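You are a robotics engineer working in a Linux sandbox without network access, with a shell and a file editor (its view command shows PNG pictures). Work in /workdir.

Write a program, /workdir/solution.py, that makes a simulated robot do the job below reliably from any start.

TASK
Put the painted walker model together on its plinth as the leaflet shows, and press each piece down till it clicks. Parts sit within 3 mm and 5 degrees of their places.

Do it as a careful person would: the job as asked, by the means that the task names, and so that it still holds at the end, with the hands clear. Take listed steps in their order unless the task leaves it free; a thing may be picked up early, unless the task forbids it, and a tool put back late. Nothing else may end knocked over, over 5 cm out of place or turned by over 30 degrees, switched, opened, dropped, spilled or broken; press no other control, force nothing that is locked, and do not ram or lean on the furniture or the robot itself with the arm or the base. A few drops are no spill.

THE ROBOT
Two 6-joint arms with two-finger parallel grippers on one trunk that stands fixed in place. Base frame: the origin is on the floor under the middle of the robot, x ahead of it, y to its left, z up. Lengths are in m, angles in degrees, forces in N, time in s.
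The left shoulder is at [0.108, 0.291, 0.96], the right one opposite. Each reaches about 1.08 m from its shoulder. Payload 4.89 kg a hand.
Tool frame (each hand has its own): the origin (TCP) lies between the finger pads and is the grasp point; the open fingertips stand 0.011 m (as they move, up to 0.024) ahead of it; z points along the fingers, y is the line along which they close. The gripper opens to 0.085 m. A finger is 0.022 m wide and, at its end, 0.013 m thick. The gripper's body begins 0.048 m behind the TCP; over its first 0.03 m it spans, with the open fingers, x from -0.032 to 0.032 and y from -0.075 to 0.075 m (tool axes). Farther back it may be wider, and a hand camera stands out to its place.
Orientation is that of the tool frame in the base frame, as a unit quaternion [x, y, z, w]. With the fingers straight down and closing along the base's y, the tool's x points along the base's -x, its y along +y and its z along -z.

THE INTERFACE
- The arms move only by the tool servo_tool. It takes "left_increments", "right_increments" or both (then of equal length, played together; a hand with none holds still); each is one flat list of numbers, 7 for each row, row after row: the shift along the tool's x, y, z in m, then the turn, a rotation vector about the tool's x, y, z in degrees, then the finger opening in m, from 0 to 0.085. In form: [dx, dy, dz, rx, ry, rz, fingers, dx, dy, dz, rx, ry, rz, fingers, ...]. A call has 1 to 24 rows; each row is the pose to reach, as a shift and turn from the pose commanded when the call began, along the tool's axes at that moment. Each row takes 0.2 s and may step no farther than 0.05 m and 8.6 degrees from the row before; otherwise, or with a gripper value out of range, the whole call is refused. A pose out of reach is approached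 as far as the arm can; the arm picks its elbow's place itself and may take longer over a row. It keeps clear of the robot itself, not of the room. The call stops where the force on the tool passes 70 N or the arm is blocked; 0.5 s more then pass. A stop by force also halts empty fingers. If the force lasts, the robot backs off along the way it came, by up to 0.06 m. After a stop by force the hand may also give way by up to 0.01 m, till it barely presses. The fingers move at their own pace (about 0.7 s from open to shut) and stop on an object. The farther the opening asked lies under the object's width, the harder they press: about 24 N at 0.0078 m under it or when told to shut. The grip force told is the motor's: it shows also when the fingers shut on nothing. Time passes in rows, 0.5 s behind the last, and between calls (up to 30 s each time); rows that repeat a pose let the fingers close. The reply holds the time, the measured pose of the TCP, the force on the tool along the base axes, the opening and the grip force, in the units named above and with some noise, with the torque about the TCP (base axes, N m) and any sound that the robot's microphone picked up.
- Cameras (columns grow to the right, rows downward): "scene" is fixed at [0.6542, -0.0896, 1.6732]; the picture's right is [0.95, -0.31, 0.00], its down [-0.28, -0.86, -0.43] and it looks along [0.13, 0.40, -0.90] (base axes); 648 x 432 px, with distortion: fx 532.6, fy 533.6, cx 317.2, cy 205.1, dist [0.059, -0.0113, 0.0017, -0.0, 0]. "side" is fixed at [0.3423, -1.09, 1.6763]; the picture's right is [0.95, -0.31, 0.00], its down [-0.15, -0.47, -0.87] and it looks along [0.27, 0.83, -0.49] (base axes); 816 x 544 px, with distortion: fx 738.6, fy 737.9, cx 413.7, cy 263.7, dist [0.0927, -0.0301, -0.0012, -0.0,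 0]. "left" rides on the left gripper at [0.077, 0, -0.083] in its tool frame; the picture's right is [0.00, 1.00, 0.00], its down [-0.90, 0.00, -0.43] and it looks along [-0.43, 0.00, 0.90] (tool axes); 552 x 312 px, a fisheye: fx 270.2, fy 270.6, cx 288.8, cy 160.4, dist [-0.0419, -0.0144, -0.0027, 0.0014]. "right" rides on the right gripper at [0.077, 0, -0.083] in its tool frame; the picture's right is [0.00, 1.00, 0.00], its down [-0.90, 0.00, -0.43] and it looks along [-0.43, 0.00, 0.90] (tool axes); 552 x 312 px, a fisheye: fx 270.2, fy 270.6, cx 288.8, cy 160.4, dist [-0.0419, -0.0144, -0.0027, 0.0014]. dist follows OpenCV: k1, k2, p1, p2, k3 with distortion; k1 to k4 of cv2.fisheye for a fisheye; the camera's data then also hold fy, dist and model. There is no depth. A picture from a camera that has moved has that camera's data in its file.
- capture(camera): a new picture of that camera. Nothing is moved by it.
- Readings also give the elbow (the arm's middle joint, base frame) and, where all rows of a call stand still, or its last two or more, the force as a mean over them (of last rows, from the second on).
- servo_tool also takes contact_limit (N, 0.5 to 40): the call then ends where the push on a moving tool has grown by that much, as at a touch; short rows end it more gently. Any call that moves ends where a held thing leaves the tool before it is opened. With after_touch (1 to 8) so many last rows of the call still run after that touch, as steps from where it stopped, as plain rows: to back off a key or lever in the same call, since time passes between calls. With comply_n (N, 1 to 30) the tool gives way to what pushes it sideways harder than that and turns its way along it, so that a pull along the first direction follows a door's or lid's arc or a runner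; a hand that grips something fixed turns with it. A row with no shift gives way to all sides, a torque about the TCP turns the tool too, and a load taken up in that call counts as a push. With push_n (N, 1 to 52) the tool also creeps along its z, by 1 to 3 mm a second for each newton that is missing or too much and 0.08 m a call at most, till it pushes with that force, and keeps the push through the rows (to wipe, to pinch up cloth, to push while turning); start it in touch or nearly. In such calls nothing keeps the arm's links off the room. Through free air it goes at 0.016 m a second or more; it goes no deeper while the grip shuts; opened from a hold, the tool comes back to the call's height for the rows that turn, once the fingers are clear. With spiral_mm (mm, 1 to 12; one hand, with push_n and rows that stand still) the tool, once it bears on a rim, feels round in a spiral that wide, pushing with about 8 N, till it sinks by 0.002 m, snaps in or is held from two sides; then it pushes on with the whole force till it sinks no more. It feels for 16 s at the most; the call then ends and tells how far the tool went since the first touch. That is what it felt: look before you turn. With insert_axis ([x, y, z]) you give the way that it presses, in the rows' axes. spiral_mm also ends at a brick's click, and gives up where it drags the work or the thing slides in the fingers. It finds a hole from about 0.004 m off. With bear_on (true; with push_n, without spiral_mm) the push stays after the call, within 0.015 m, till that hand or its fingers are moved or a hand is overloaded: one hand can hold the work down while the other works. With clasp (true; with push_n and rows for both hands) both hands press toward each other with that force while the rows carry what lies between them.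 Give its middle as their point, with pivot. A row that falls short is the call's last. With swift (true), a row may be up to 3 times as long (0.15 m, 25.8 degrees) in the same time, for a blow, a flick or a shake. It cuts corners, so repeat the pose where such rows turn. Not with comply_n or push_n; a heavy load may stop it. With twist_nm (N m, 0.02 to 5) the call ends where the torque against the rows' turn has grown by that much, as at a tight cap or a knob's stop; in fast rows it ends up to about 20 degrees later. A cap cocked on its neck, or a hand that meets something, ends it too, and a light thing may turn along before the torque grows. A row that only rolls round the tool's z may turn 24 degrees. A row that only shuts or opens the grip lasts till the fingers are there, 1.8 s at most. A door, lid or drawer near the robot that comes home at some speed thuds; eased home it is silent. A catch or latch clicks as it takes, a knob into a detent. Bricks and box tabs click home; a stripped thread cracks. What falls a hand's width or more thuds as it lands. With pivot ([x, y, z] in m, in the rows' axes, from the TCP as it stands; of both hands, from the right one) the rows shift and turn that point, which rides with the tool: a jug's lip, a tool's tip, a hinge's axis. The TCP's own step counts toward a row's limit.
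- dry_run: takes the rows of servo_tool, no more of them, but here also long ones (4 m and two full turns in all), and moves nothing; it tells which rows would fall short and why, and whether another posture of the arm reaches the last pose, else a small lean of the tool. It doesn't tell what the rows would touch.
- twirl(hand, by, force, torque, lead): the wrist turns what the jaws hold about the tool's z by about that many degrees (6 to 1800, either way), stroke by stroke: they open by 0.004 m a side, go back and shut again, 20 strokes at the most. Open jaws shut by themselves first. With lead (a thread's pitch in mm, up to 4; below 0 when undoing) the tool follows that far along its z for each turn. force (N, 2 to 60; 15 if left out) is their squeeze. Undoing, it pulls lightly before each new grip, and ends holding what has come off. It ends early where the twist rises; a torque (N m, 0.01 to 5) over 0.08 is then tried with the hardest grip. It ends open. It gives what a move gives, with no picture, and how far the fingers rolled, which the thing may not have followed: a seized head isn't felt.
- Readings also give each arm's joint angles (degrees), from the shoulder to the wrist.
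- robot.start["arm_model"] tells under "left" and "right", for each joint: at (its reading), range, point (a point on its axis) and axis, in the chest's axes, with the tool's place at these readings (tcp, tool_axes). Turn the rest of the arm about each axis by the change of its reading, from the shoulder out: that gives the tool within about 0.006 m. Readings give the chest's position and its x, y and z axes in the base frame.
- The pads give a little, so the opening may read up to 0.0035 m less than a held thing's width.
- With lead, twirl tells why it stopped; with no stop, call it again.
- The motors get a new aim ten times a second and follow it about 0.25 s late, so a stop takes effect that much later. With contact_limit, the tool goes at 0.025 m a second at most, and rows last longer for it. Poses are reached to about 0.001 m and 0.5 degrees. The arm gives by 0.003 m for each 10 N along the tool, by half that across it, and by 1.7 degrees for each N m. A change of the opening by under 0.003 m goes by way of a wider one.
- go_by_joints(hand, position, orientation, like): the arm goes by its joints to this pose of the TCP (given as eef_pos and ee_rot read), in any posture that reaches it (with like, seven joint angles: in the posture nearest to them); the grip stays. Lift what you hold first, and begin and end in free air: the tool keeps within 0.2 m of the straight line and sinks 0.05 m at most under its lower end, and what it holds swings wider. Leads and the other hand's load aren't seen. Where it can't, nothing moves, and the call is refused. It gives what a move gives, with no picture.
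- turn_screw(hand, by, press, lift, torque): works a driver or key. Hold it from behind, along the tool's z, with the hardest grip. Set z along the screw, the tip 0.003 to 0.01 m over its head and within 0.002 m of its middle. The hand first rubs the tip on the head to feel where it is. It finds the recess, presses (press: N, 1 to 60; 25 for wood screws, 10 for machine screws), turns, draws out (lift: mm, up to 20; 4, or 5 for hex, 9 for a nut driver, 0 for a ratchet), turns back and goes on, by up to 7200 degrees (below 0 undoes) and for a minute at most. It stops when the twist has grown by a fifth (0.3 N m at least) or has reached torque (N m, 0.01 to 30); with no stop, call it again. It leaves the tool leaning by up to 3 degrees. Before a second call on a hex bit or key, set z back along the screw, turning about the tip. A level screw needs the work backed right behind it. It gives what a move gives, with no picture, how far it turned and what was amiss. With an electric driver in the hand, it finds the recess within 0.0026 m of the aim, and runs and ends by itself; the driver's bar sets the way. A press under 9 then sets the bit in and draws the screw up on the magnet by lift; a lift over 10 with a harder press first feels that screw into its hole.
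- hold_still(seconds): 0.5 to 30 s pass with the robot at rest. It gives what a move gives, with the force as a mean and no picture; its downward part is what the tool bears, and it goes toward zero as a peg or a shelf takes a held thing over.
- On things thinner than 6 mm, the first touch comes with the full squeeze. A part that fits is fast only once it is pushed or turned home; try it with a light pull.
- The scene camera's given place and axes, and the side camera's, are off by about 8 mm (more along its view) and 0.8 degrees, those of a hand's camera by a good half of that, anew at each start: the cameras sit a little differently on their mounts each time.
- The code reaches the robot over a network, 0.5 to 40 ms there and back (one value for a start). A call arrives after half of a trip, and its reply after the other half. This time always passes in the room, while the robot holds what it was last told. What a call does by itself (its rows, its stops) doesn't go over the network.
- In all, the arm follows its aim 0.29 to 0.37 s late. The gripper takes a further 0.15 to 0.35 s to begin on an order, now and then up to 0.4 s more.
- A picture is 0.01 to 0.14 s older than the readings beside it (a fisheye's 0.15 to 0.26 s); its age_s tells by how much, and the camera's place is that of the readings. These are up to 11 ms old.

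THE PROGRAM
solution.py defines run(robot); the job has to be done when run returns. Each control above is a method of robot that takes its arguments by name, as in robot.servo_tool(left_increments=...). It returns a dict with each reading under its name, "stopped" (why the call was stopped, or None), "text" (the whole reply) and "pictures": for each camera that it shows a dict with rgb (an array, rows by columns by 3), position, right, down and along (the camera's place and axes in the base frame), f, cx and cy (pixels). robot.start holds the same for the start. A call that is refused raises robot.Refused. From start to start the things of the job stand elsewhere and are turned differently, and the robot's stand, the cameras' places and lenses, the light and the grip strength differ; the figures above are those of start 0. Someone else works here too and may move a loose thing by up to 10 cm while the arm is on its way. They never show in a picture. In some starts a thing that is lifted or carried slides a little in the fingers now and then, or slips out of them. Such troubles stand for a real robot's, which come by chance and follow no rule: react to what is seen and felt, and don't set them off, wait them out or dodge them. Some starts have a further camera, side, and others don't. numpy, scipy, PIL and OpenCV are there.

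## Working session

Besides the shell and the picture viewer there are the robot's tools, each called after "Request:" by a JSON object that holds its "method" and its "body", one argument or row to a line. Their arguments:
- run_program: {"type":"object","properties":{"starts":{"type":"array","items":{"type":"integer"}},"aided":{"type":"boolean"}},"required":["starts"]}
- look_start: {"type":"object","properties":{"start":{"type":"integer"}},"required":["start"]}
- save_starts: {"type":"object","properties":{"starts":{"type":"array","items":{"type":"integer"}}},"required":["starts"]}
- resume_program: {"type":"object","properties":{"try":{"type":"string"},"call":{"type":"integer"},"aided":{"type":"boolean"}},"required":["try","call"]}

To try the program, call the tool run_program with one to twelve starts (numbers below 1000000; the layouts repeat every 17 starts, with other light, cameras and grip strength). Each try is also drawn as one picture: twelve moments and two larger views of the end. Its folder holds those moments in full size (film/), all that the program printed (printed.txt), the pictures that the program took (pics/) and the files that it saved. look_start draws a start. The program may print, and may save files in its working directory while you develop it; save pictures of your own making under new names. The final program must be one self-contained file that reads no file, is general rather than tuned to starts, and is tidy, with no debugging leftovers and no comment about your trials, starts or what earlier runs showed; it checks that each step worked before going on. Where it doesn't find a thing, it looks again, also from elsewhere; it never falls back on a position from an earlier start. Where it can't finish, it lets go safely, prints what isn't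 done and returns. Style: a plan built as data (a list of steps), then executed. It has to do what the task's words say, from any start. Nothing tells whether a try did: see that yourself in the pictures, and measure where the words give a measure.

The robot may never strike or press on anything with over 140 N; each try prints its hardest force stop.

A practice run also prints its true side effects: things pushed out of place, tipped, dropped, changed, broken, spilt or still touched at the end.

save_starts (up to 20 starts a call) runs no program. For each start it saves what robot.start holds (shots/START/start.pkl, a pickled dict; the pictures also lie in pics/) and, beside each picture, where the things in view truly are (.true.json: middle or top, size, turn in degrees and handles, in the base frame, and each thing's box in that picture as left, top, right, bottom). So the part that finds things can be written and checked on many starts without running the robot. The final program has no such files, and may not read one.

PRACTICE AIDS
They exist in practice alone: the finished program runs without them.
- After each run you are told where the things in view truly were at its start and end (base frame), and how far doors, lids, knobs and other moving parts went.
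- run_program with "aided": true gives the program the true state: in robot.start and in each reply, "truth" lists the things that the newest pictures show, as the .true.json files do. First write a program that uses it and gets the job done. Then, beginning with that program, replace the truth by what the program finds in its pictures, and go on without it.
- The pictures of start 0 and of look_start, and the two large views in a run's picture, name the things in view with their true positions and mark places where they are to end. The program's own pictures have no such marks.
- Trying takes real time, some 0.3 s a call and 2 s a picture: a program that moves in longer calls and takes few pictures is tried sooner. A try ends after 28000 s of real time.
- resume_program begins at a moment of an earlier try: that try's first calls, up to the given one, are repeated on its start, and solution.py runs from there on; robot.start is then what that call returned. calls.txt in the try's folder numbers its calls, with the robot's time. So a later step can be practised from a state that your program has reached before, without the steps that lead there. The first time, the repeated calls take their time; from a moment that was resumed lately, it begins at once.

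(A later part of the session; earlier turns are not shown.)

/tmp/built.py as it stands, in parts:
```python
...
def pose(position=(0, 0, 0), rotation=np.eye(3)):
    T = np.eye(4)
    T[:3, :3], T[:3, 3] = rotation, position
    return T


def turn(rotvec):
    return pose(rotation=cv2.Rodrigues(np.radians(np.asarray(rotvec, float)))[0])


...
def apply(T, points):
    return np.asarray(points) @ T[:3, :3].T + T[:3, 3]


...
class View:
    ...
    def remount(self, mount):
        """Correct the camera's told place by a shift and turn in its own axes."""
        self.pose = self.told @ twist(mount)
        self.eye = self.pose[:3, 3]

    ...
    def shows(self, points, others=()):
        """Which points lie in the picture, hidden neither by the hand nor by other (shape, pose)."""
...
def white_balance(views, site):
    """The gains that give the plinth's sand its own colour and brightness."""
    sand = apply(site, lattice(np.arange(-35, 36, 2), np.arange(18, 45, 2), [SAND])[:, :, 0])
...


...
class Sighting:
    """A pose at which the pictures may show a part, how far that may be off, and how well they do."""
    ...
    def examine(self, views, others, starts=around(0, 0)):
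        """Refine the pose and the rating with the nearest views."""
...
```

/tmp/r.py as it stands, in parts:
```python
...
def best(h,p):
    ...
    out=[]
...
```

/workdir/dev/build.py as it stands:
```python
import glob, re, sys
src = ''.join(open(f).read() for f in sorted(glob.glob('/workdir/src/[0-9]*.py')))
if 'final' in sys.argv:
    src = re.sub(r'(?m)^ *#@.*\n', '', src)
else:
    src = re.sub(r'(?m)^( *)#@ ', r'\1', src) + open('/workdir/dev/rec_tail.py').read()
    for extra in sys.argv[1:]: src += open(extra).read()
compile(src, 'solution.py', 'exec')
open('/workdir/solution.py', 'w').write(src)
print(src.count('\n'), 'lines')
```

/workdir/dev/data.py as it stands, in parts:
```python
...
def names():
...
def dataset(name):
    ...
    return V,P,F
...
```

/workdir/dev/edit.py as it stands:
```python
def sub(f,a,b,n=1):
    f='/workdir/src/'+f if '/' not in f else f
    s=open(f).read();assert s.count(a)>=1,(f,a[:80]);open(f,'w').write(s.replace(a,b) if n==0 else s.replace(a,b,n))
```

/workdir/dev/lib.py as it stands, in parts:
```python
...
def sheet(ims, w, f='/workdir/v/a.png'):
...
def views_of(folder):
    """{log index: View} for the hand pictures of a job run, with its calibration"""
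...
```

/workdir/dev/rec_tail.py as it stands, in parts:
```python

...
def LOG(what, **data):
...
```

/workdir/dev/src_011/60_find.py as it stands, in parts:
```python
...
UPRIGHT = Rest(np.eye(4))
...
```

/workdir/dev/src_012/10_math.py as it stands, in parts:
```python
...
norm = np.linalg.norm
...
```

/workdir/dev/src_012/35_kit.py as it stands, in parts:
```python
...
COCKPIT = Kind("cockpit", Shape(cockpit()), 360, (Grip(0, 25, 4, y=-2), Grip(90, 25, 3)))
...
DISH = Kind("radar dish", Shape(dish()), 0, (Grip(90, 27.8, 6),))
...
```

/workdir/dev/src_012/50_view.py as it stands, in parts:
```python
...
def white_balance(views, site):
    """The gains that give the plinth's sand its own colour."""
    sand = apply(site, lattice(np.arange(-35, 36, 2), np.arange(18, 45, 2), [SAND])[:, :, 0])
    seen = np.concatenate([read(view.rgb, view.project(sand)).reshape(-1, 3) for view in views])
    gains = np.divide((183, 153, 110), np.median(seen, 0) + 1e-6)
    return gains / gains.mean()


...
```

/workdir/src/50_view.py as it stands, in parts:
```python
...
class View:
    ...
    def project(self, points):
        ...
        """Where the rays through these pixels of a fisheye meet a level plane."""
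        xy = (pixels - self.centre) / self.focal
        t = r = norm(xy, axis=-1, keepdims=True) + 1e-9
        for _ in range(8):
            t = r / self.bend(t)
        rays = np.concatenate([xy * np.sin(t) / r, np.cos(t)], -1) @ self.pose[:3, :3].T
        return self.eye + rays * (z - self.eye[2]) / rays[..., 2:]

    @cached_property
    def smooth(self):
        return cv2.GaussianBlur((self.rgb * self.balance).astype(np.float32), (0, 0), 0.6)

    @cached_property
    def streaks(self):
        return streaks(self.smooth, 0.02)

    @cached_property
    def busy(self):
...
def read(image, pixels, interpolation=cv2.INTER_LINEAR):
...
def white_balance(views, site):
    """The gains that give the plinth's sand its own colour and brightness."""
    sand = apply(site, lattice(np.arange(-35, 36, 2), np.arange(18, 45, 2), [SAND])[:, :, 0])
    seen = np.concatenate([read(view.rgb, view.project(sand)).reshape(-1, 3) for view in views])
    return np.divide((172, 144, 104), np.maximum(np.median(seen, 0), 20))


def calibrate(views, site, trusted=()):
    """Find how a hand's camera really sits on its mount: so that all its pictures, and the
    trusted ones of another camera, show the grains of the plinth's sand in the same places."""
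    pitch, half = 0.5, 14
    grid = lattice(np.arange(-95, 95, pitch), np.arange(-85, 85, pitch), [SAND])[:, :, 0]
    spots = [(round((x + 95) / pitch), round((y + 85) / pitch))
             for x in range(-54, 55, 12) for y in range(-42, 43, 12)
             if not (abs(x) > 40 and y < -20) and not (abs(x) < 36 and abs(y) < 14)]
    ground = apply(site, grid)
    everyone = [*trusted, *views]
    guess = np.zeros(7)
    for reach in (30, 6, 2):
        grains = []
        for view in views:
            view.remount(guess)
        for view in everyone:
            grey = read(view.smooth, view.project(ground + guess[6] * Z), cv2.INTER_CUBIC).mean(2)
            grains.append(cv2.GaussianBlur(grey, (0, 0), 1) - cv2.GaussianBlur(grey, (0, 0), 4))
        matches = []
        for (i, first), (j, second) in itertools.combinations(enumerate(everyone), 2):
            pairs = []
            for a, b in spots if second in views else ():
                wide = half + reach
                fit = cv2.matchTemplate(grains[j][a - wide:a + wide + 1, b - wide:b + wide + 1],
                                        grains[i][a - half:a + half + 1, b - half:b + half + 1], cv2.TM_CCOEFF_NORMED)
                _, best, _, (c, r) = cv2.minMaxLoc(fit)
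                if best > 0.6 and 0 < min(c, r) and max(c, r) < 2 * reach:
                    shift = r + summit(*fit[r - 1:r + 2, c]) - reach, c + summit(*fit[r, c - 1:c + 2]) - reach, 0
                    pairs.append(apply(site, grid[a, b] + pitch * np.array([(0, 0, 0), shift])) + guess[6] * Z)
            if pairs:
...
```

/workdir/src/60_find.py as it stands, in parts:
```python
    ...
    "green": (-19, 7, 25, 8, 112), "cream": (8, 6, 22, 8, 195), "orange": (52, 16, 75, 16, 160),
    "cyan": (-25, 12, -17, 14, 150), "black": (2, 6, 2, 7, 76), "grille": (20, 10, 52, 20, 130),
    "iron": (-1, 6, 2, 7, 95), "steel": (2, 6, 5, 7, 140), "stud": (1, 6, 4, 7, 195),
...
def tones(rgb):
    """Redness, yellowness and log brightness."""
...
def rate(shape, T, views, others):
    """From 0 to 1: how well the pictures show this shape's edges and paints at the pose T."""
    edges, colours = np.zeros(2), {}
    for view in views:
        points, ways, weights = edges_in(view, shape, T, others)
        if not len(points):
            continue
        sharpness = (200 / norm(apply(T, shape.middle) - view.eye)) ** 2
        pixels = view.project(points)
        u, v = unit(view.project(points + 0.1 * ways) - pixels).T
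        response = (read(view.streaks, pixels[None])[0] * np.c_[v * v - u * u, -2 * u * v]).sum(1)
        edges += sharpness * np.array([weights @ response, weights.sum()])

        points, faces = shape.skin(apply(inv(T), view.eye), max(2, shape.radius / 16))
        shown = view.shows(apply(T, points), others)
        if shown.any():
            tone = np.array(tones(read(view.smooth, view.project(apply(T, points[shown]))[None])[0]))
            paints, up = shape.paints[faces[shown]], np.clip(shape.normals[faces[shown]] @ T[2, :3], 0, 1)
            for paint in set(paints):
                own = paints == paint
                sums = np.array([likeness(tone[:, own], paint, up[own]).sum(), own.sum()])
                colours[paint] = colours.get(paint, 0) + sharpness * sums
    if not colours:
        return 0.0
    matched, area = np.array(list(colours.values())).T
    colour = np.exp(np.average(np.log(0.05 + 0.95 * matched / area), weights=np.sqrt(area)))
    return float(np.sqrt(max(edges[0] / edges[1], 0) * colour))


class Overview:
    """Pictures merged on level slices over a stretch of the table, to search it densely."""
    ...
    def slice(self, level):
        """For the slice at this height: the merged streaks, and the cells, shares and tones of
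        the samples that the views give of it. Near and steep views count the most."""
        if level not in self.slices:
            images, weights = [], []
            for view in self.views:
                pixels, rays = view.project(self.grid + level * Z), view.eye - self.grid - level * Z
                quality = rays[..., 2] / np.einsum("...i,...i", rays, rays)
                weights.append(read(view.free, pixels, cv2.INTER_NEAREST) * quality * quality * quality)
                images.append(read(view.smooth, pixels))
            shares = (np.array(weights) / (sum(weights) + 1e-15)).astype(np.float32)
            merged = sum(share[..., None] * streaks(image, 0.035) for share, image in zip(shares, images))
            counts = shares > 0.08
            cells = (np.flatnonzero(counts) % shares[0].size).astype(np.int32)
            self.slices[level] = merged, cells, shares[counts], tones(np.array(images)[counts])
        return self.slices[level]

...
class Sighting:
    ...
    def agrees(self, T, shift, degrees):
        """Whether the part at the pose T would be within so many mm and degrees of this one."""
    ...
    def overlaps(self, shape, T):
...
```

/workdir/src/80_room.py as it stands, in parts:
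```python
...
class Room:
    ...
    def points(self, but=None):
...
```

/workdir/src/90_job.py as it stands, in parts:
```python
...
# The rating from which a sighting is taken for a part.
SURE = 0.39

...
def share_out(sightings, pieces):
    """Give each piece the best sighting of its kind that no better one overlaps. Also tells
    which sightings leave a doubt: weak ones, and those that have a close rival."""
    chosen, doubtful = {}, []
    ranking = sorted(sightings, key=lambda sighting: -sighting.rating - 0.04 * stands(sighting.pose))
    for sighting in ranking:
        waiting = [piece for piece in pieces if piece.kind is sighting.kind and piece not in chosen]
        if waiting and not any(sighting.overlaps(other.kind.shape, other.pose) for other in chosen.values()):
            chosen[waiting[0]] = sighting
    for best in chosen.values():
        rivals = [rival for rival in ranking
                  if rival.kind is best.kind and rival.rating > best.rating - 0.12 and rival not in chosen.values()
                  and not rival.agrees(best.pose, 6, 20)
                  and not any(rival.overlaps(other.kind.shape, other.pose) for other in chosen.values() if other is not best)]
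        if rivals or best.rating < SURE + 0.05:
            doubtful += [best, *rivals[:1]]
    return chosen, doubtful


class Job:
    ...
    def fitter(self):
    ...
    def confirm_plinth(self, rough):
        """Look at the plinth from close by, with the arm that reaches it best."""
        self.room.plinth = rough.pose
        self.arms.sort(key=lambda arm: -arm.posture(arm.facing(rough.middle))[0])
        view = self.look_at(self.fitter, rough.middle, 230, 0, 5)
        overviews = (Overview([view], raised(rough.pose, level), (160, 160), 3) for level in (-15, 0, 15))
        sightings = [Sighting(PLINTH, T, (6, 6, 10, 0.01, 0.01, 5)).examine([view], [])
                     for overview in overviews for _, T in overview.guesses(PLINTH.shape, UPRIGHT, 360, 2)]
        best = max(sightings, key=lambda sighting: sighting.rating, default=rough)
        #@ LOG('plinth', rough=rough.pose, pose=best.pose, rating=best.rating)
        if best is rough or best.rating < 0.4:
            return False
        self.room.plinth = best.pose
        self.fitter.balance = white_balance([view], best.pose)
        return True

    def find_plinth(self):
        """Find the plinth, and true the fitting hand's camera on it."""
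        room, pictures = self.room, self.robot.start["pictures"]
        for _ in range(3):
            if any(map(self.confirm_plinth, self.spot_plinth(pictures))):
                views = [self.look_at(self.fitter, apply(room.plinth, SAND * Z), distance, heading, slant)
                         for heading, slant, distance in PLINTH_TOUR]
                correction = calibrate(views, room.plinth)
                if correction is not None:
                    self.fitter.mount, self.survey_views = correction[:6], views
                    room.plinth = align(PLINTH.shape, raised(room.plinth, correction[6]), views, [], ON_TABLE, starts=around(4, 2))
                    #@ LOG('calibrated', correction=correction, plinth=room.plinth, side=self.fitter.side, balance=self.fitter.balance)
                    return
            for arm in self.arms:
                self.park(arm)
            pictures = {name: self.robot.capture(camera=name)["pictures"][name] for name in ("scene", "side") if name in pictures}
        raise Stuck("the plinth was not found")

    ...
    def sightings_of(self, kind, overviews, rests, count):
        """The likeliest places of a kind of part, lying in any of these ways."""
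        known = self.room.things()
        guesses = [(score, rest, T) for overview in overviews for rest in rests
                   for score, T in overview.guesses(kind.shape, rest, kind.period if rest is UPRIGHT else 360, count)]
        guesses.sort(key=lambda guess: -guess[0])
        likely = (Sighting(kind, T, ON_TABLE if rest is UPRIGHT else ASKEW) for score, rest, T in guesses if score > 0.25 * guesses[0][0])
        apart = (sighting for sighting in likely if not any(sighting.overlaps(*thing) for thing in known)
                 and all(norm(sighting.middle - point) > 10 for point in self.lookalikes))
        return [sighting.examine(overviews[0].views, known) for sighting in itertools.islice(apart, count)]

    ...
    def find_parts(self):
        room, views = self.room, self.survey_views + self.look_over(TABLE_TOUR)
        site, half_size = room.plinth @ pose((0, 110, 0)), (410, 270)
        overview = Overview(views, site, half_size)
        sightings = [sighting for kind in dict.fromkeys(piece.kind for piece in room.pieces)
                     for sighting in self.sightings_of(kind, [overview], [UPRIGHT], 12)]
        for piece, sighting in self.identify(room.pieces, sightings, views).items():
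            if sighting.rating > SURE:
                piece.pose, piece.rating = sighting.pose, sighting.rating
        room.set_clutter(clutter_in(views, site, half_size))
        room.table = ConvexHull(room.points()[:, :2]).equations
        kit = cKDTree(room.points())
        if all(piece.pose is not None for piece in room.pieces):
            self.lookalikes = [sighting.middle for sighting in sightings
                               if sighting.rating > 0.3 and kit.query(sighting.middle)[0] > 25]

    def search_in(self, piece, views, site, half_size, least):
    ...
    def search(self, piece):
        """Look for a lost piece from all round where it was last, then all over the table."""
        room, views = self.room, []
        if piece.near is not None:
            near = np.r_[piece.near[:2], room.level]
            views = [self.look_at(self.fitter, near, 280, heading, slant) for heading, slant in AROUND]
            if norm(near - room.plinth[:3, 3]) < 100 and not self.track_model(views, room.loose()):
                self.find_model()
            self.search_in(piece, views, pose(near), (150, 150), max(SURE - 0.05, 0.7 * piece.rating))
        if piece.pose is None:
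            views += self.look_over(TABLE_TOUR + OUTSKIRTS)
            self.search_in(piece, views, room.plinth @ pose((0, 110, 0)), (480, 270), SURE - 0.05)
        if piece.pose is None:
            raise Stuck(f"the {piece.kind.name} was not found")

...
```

```bash
cd /workdir/dev && cat > t_bal.py <<'E'
from data import *
for name in names()[17:]:
    log,E,get=views_of('/workdir/runs/'+name);i0=[i for w,i,d in E if w=='plinth'][-1];P0=[d for w,i,d in E if w=='plinth'][-1]['pose']
    V,P,F=dataset(name);v=get(i0);v.remount(np.zeros(6))
    print(name,white_balance([v],P0),V[0].balance,np.array([white_balance([u],P).mean() for u in V[:7]]))
E
OMP_NUM_THREADS=1 timeout 200 python3 t_bal.py
```

```text
011_start0 [0.92 0.89 0.89] [0.95 0.92 0.92] [0.92 0.73 0.85 1.15 0.89 0.94 0.99]
011_start11 [0.86 0.85 0.86] [0.88 0.87 0.89] [0.87 0.83 0.85 1.06 0.76 0.91 0.89]
011_start13 [0.84 0.81 0.76] [1.   0.97 0.92] [0.86 1.   0.88 0.88 1.15 1.05 0.9 ]
011_start2 [1.05 1.01 1.06] [0.95 0.91 0.93] [1.11 0.78 0.83 1.02 0.94 0.83 0.99]
012_start21 [0.81 0.77 0.78] [0.83 0.81 0.82] [0.79 0.75 0.75 1.21 0.77 0.87 0.88]
012_start22 [0.91 0.91 0.93] [1.04 1.04 1.06] [1.03 0.97 0.87 1.17 1.06 1.04 1.07]
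012_start24 [0.82 0.88 0.94] [0.84 0.9  0.96] [0.82 0.82 0.83 1.09 0.88 0.99 0.93]
012_start25 [0.8  0.81 0.83] [0.71 0.72 0.73] [0.79 0.64 0.66 0.82 0.69 0.77 0.72]
012_start26 [0.98 1.01 1.09] [0.96 0.99 1.06] [1.06 1.04 0.92 1.28 0.93 0.92 0.98]
012_start27 [1.15 1.22 1.35] [1.12 1.17 1.27] [1.24 1.09 1.15 1.44 1.05 1.18 1.26]
012_start29 [0.79 0.8  0.8 ] [0.89 0.91 0.93] [0.9  0.82 0.87 1.14 0.82 0.89 0.98]
012_start30 [1.02 1.02 1.05] [1.06 1.05 1.09] [1.01 1.02 1.04 1.01 1.22 1.11 1.11]
```

```bash
cd /workdir/dev && python3 - <<'E'
from edit import sub
f='50_view.py'
sub(f,'cv2.GaussianBlur((self.rgb * self.balance).astype(np.float32), (0, 0), 0.6)','cv2.GaussianBlur(self.rgb.astype(np.float32), (0, 0), 0.6)')
sub(f,'''    @cached_property
    def streaks(self):''','''    def colours(self, pixels):
        return read(self.smooth, pixels) * np.float32(self.balance)

    @cached_property
    def streaks(self):''')
sub(f,'(172, 144, 104)','(183, 153, 110)')
sub(f,'''def calibrate(views, site, trusted=()):
    """Find how a hand's camera really sits on its mount: so that all its pictures, and the
    trusted ones of another camera, show the grains of the plinth's sand in the same places."""''','''def calibrate(views, site):
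    """Find how a hand's camera really sits on its mount: so that all its pictures show the grains
    of the plinth's sand in the same places. Gives its shift and turn, and the sand's rise."""''')
sub(f,'''    everyone = [*trusted, *views]
''','')
sub(f,'''            view.remount(guess)
        for view in everyone:
''','''            view.remount(guess)
''')
sub(f,'enumerate(everyone)','enumerate(views)')
sub(f,'for a, b in spots if second in views else ():','for a, b in spots:')
f='60_find.py'
sub(f,'tones(read(view.smooth, view.project(apply(T, points[shown]))[None])[0])','tones(view.colours(view.project(apply(T, points[shown]))[None])[0])')
sub(f,'images.append(read(view.smooth, pixels))','images.append(view.colours(pixels))')
f='90_job.py'
sub(f,'''                    #@ LOG('calibrated', correction=correction''','''                    self.fitter.balance = white_balance(views, room.plinth)
                    for view in views:
                        view.balance = self.fitter.balance
                    #@ LOG('calibrated', correction=correction''')
sub(f,'''        self.room.plinth = best.pose
        self.fitter.balance = white_balance([view], best.pose)
''','''        self.room.plinth = best.pose
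''')
E
cat > t_surv.py <<'E'
"""find_parts offline (no closer looks) on all data sets"""
from data import *
from multiprocessing import Pool
class Fake: pass
def f(name):
    V,P,F=dataset(name);t0=time.time()
    job=Job.__new__(Job);job.room=room=Room();room.plinth=P;job.lookalikes=[]
    ov=Overview(V,P@pose((0,110,0)),(410,270))
    S=[s for k in dict.fromkeys(p.kind for p in room.pieces) for s in job.sightings_of(k,[ov],[UPRIGHT],12)]
    ch,dbt=share_out(S,room.pieces);out=[]
    for p in room.pieces:
        s=ch.get(p)
        if s is None or not any(k is p.kind and s.agrees(T,3,6) for k,T in F): out.append('WRONG %s %.2f'%(p.kind.name,s.rating if s else 0))
        elif s.rating<.42: out.append('%s %.2f'%(p.kind.name,s.rating))
    oth=[(k.shape,T) for k,T in F]
    fs=max((s for s in S if not any(s.overlaps(*o) for o in oth)),key=lambda s:s.rating)
    fd=max((s.rating for s in S if s.kind is DISH and not any(s.overlaps(*o) for o in oth)),default=0)
    return '%-12s n%d %.0fs doubtful %d; best false %s %.2f, dish %.2f; %s'%(name,len(S),time.time()-t0,len(dbt),fs.kind.name,fs.rating,fd,', '.join(out))
if __name__=='__main__':
    for l in Pool(2).imap(f,sys.argv[1:] or names()): print(l,flush=True)
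E
export OMP_NUM_THREADS=1 OPENBLAS_NUM_THREADS=1; time timeout 570 python3 t_surv.py
```

```text
s0           n127 40s doubtful 6; best false red dome 0.52, dish 0.31; 
s1           n123 37s doubtful 4; best false red dome 0.51, dish 0.33; 
s2           n129 40s doubtful 4; best false red dome 0.52, dish 0.33; red leg 0.40
s3           n118 39s doubtful 8; best false red dome 0.53, dish 0.29; yellow leg 0.39, radar dish 0.40
s4           n126 41s doubtful 2; best false red dome 0.56, dish 0.35; 
s5           n129 40s doubtful 5; best false red dome 0.49, dish 0.29; exhaust pipe 0.40, radar dish 0.36
s6           n122 39s doubtful 6; best false red dome 0.54, dish 0.31; radar dish 0.41
s7           n137 43s doubtful 6; best false red dome 0.53, dish 0.25; yellow leg 0.39
s8           n121 40s doubtful 2; best false red dome 0.57, dish 0.25; WRONG cockpit 0.57
s9           n120 38s doubtful 6; best false red dome 0.52, dish 0.33; 
s10          n128 37s doubtful 4; best false red dome 0.53, dish 0.33; 
s11          n120 38s doubtful 6; best false red dome 0.53, dish 0.25; red leg 0.39
s12          n127 37s doubtful 6; best false red dome 0.49, dish 0.31; 
s13          n130 37s doubtful 6; best false red dome 0.55, dish 0.29; 
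s14          n124 39s doubtful 4; best false red dome 0.53, dish 0.29; 
s15          n127 39s doubtful 6; best false red dome 0.56, dish 0.25; WRONG cockpit 0.41
s16          n118 36s doubtful 2; best false red dome 0.48, dish 0.31; 
011_start0   n127 38s doubtful 6; best false red dome 0.55, dish 0.31; red leg 0.41
011_start11  n121 37s doubtful 4; best false red dome 0.52, dish 0.25; red leg 0.38
011_start13  n126 37s doubtful 4; best false red dome 0.48, dish 0.23; 
011_start2   n120 40s doubtful 6; best false red dome 0.51, dish 0.28; red leg 0.40
012_start21  n125 41s doubtful 4; best false red dome 0.52, dish 0.32; 
012_start22  n126 43s doubtful 6; best false red dome 0.53, dish 0.26; exhaust pipe 0.39, radar dish 0.37
012_start24  n128 45s doubtful 7; best false red dome 0.52, dish 0.25; red leg 0.42, yellow leg 0.40
012_start25  n123 47s doubtful 2; best false red dome 0.52, dish 0.23; WRONG cockpit 0.57
012_start26  n124 44s doubtful 8; best false red dome 0.51, dish 0.31; radar dish 0.40
012_start27  n130 42s doubtful 8; best false red dome 0.54, dish 0.32; 
real	9m30.031s
user	0m1.027s
sys	0m0.118s
```

```bash
cd /workdir/dev && cat > t_cock.py <<'E'
from data import *
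ims=[]
for name in ('s8','s15','012_start25'):
    V,P,F=dataset(name);T=[T for k,T in F if k is COCKPIT][0]
    print(name,[round(Sighting(COCKPIT,T@turn(a*Z)).examine(V,[]).rating,2) for a in (0,90,180,270)])
    vs=sorted((v for v in V if v.shows(apply(T,[COCKPIT.shape.middle]))[0]),key=lambda v:norm(v.eye-T[:3,3]))[:7]
    for v in vs:
        u=v.project(apply(T,COCKPIT.shape.middle));ims.append(cv2.resize(cv2.getRectSubPix(v.rgb[...,::-1].copy(),(60,60),tuple(u)),None,fx=3,fy=3,interpolation=cv2.INTER_CUBIC))
    while len(ims)%7: ims.append(ims[0]*0)
sheet(ims,7)
E
OMP_NUM_THREADS=1 timeout 100 python3 t_cock.py; for s in 21 22 24 25 26 27 29 30; do python3 ev.py 012_start$s found 0 100 | grep cockpit; done
```

```text
s8 [0.57, 0.44, 0.5, 0.57]
s15 [0.39, 0.36, 0.36, 0.41]
012_start25 [0.54, 0.41, 0.46, 0.57]
35 found cockpit 0.61 at (751.6 443.7 740.5) tilt 0 ['0.46@0', '0.45@0', '0.44@0']
45 found cockpit 0.66 at (989.2 490.9 740.8) tilt 0 ['0.50@0', '0.49@0', '0.41@1']
47 found cockpit 0.57 at (941.5 384.0 740.9) tilt 0 ['0.50@0', '0.49@0', '0.44@0']
38 found cockpit 0.58 at (747.2 406.8 740.7) tilt 0 ['0.49@0', '0.45@0', '0.45@0']
41 found cockpit 0.71 at (929.0 281.2 740.8) tilt 0 ['0.57@0', '0.47@0', '0.44@0']
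70 found cockpit 0.58 at (835.6 476.6 741.0) tilt 0 ['0.45@0', '0.43@0', '0.40@0']
46 found cockpit 0.65 at (903.0 107.1 741.0) tilt 0 ['0.53@0', '0.46@0', '0.44@0']
37 found cockpit 0.54 at (1075.9 -260.9 741.2) tilt 0 ['0.42@0', '0.37@5', '0.36@1']
```

View /workdir/v/a.png

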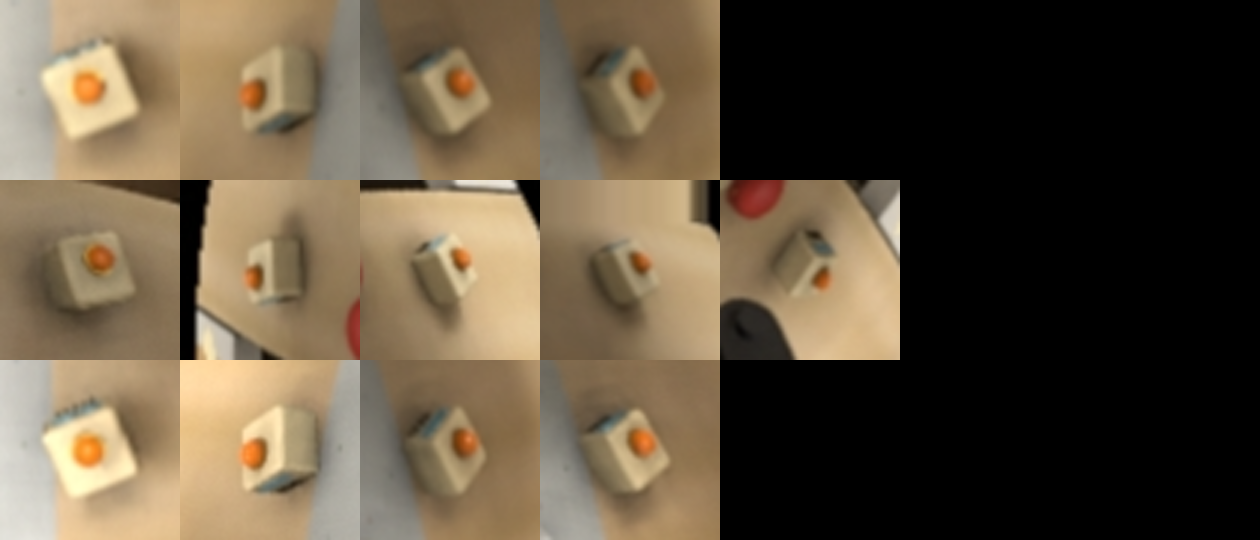

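```bash
cd /workdir/dev && python3 - <<'E'
from edit import sub
sub('60_find.py','"cyan": (-25, 12, -17, 14, 150)','"cyan": (-16, 12, -5, 14, 145)')
f='90_job.py'
sub(f,'SURE = 0.39','SURE = 0.37')
sub(f,'best.rating < SURE + 0.05','best.rating < SURE + 0.07')
sub(f,'SURE - 0.05','SURE - 0.03',0)
sub(f,'''        kit = cKDTree(room.points())
        if all(piece.pose is not None for piece in room.pieces):
            self.lookalikes = [sighting.middle for sighting in sightings
                               if sighting.rating > 0.3 and kit.query(sighting.middle)[0] > 25]
''','''        kit, missing = cKDTree(room.points()), [piece.kind for piece in room.pieces if piece.pose is None]
        self.lookalikes = [sighting for sighting in sightings
                           if sighting.kind not in missing and sighting.rating > 0.25 and kit.query(sighting.middle)[0] > 25]
''')
sub(f,'all(norm(sighting.middle - point) > 10 for point in self.lookalikes)','all(norm(sighting.middle - other.middle) > 10 for other in self.lookalikes if other.kind is kind)')
E
cat > t_cock.py <<'E'
from data import *
for name in ['s8','s15']+names()[17:]:
    V,P,F=dataset(name);T=[T for k,T in F if k is COCKPIT][0]
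    r=lambda V:[round(Sighting(COCKPIT,T@turn(a*Z)).examine(V,[]).rating,2) for a in (0,90,180,270)]
    s=str(r(V))
    if name[0]!='s':
        log,E,get=views_of('/workdir/runs/'+name);i1=[i for w,i,d in E if w=='found'][0]
        W=[get(i) for i,(n,kw,o) in enumerate(log) if n=='capture' and 4<i<=i1]
        for v in W: v.balance=V[0].balance
        s+=str(r(W))
    print(name,s)
E
OMP_NUM_THREADS=1 timeout 200 python3 t_cock.py
```

```text
s8 [0.61, 0.44, 0.5, 0.57]
s15 [0.4, 0.36, 0.36, 0.41]
011_start0 [0.75, 0.51, 0.5, 0.64][0.74, 0.49, 0.51, 0.64]
011_start11 [0.63, 0.47, 0.45, 0.54][0.71, 0.49, 0.48, 0.59]
011_start13 [0.63, 0.54, 0.43, 0.42][0.56, 0.45, 0.35, 0.36]
011_start2 [0.55, 0.38, 0.4, 0.46][0.55, 0.38, 0.42, 0.48]
012_start21 [0.54, 0.4, 0.41, 0.46][0.64, 0.48, 0.46, 0.48]
012_start22 [0.66, 0.58, 0.44, 0.49][0.68, 0.52, 0.43, 0.52]
012_start24 [0.63, 0.48, 0.48, 0.57][0.63, 0.52, 0.47, 0.52]
012_start25 [0.58, 0.42, 0.46, 0.57][0.65, 0.47, 0.47, 0.5]
012_start26 [0.67, 0.56, 0.46, 0.48][0.72, 0.59, 0.47, 0.5]
012_start27 [0.54, 0.5, 0.44, 0.43][0.65, 0.49, 0.45, 0.51]
012_start29 [0.66, 0.56, 0.46, 0.49][0.65, 0.53, 0.44, 0.48]
012_start30 [0.6, 0.48, 0.4, 0.42][0.58, 0.46, 0.37, 0.41]
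```

```bash
cd /workdir && python3 dev/build.py
```

```text
1694 lines
```

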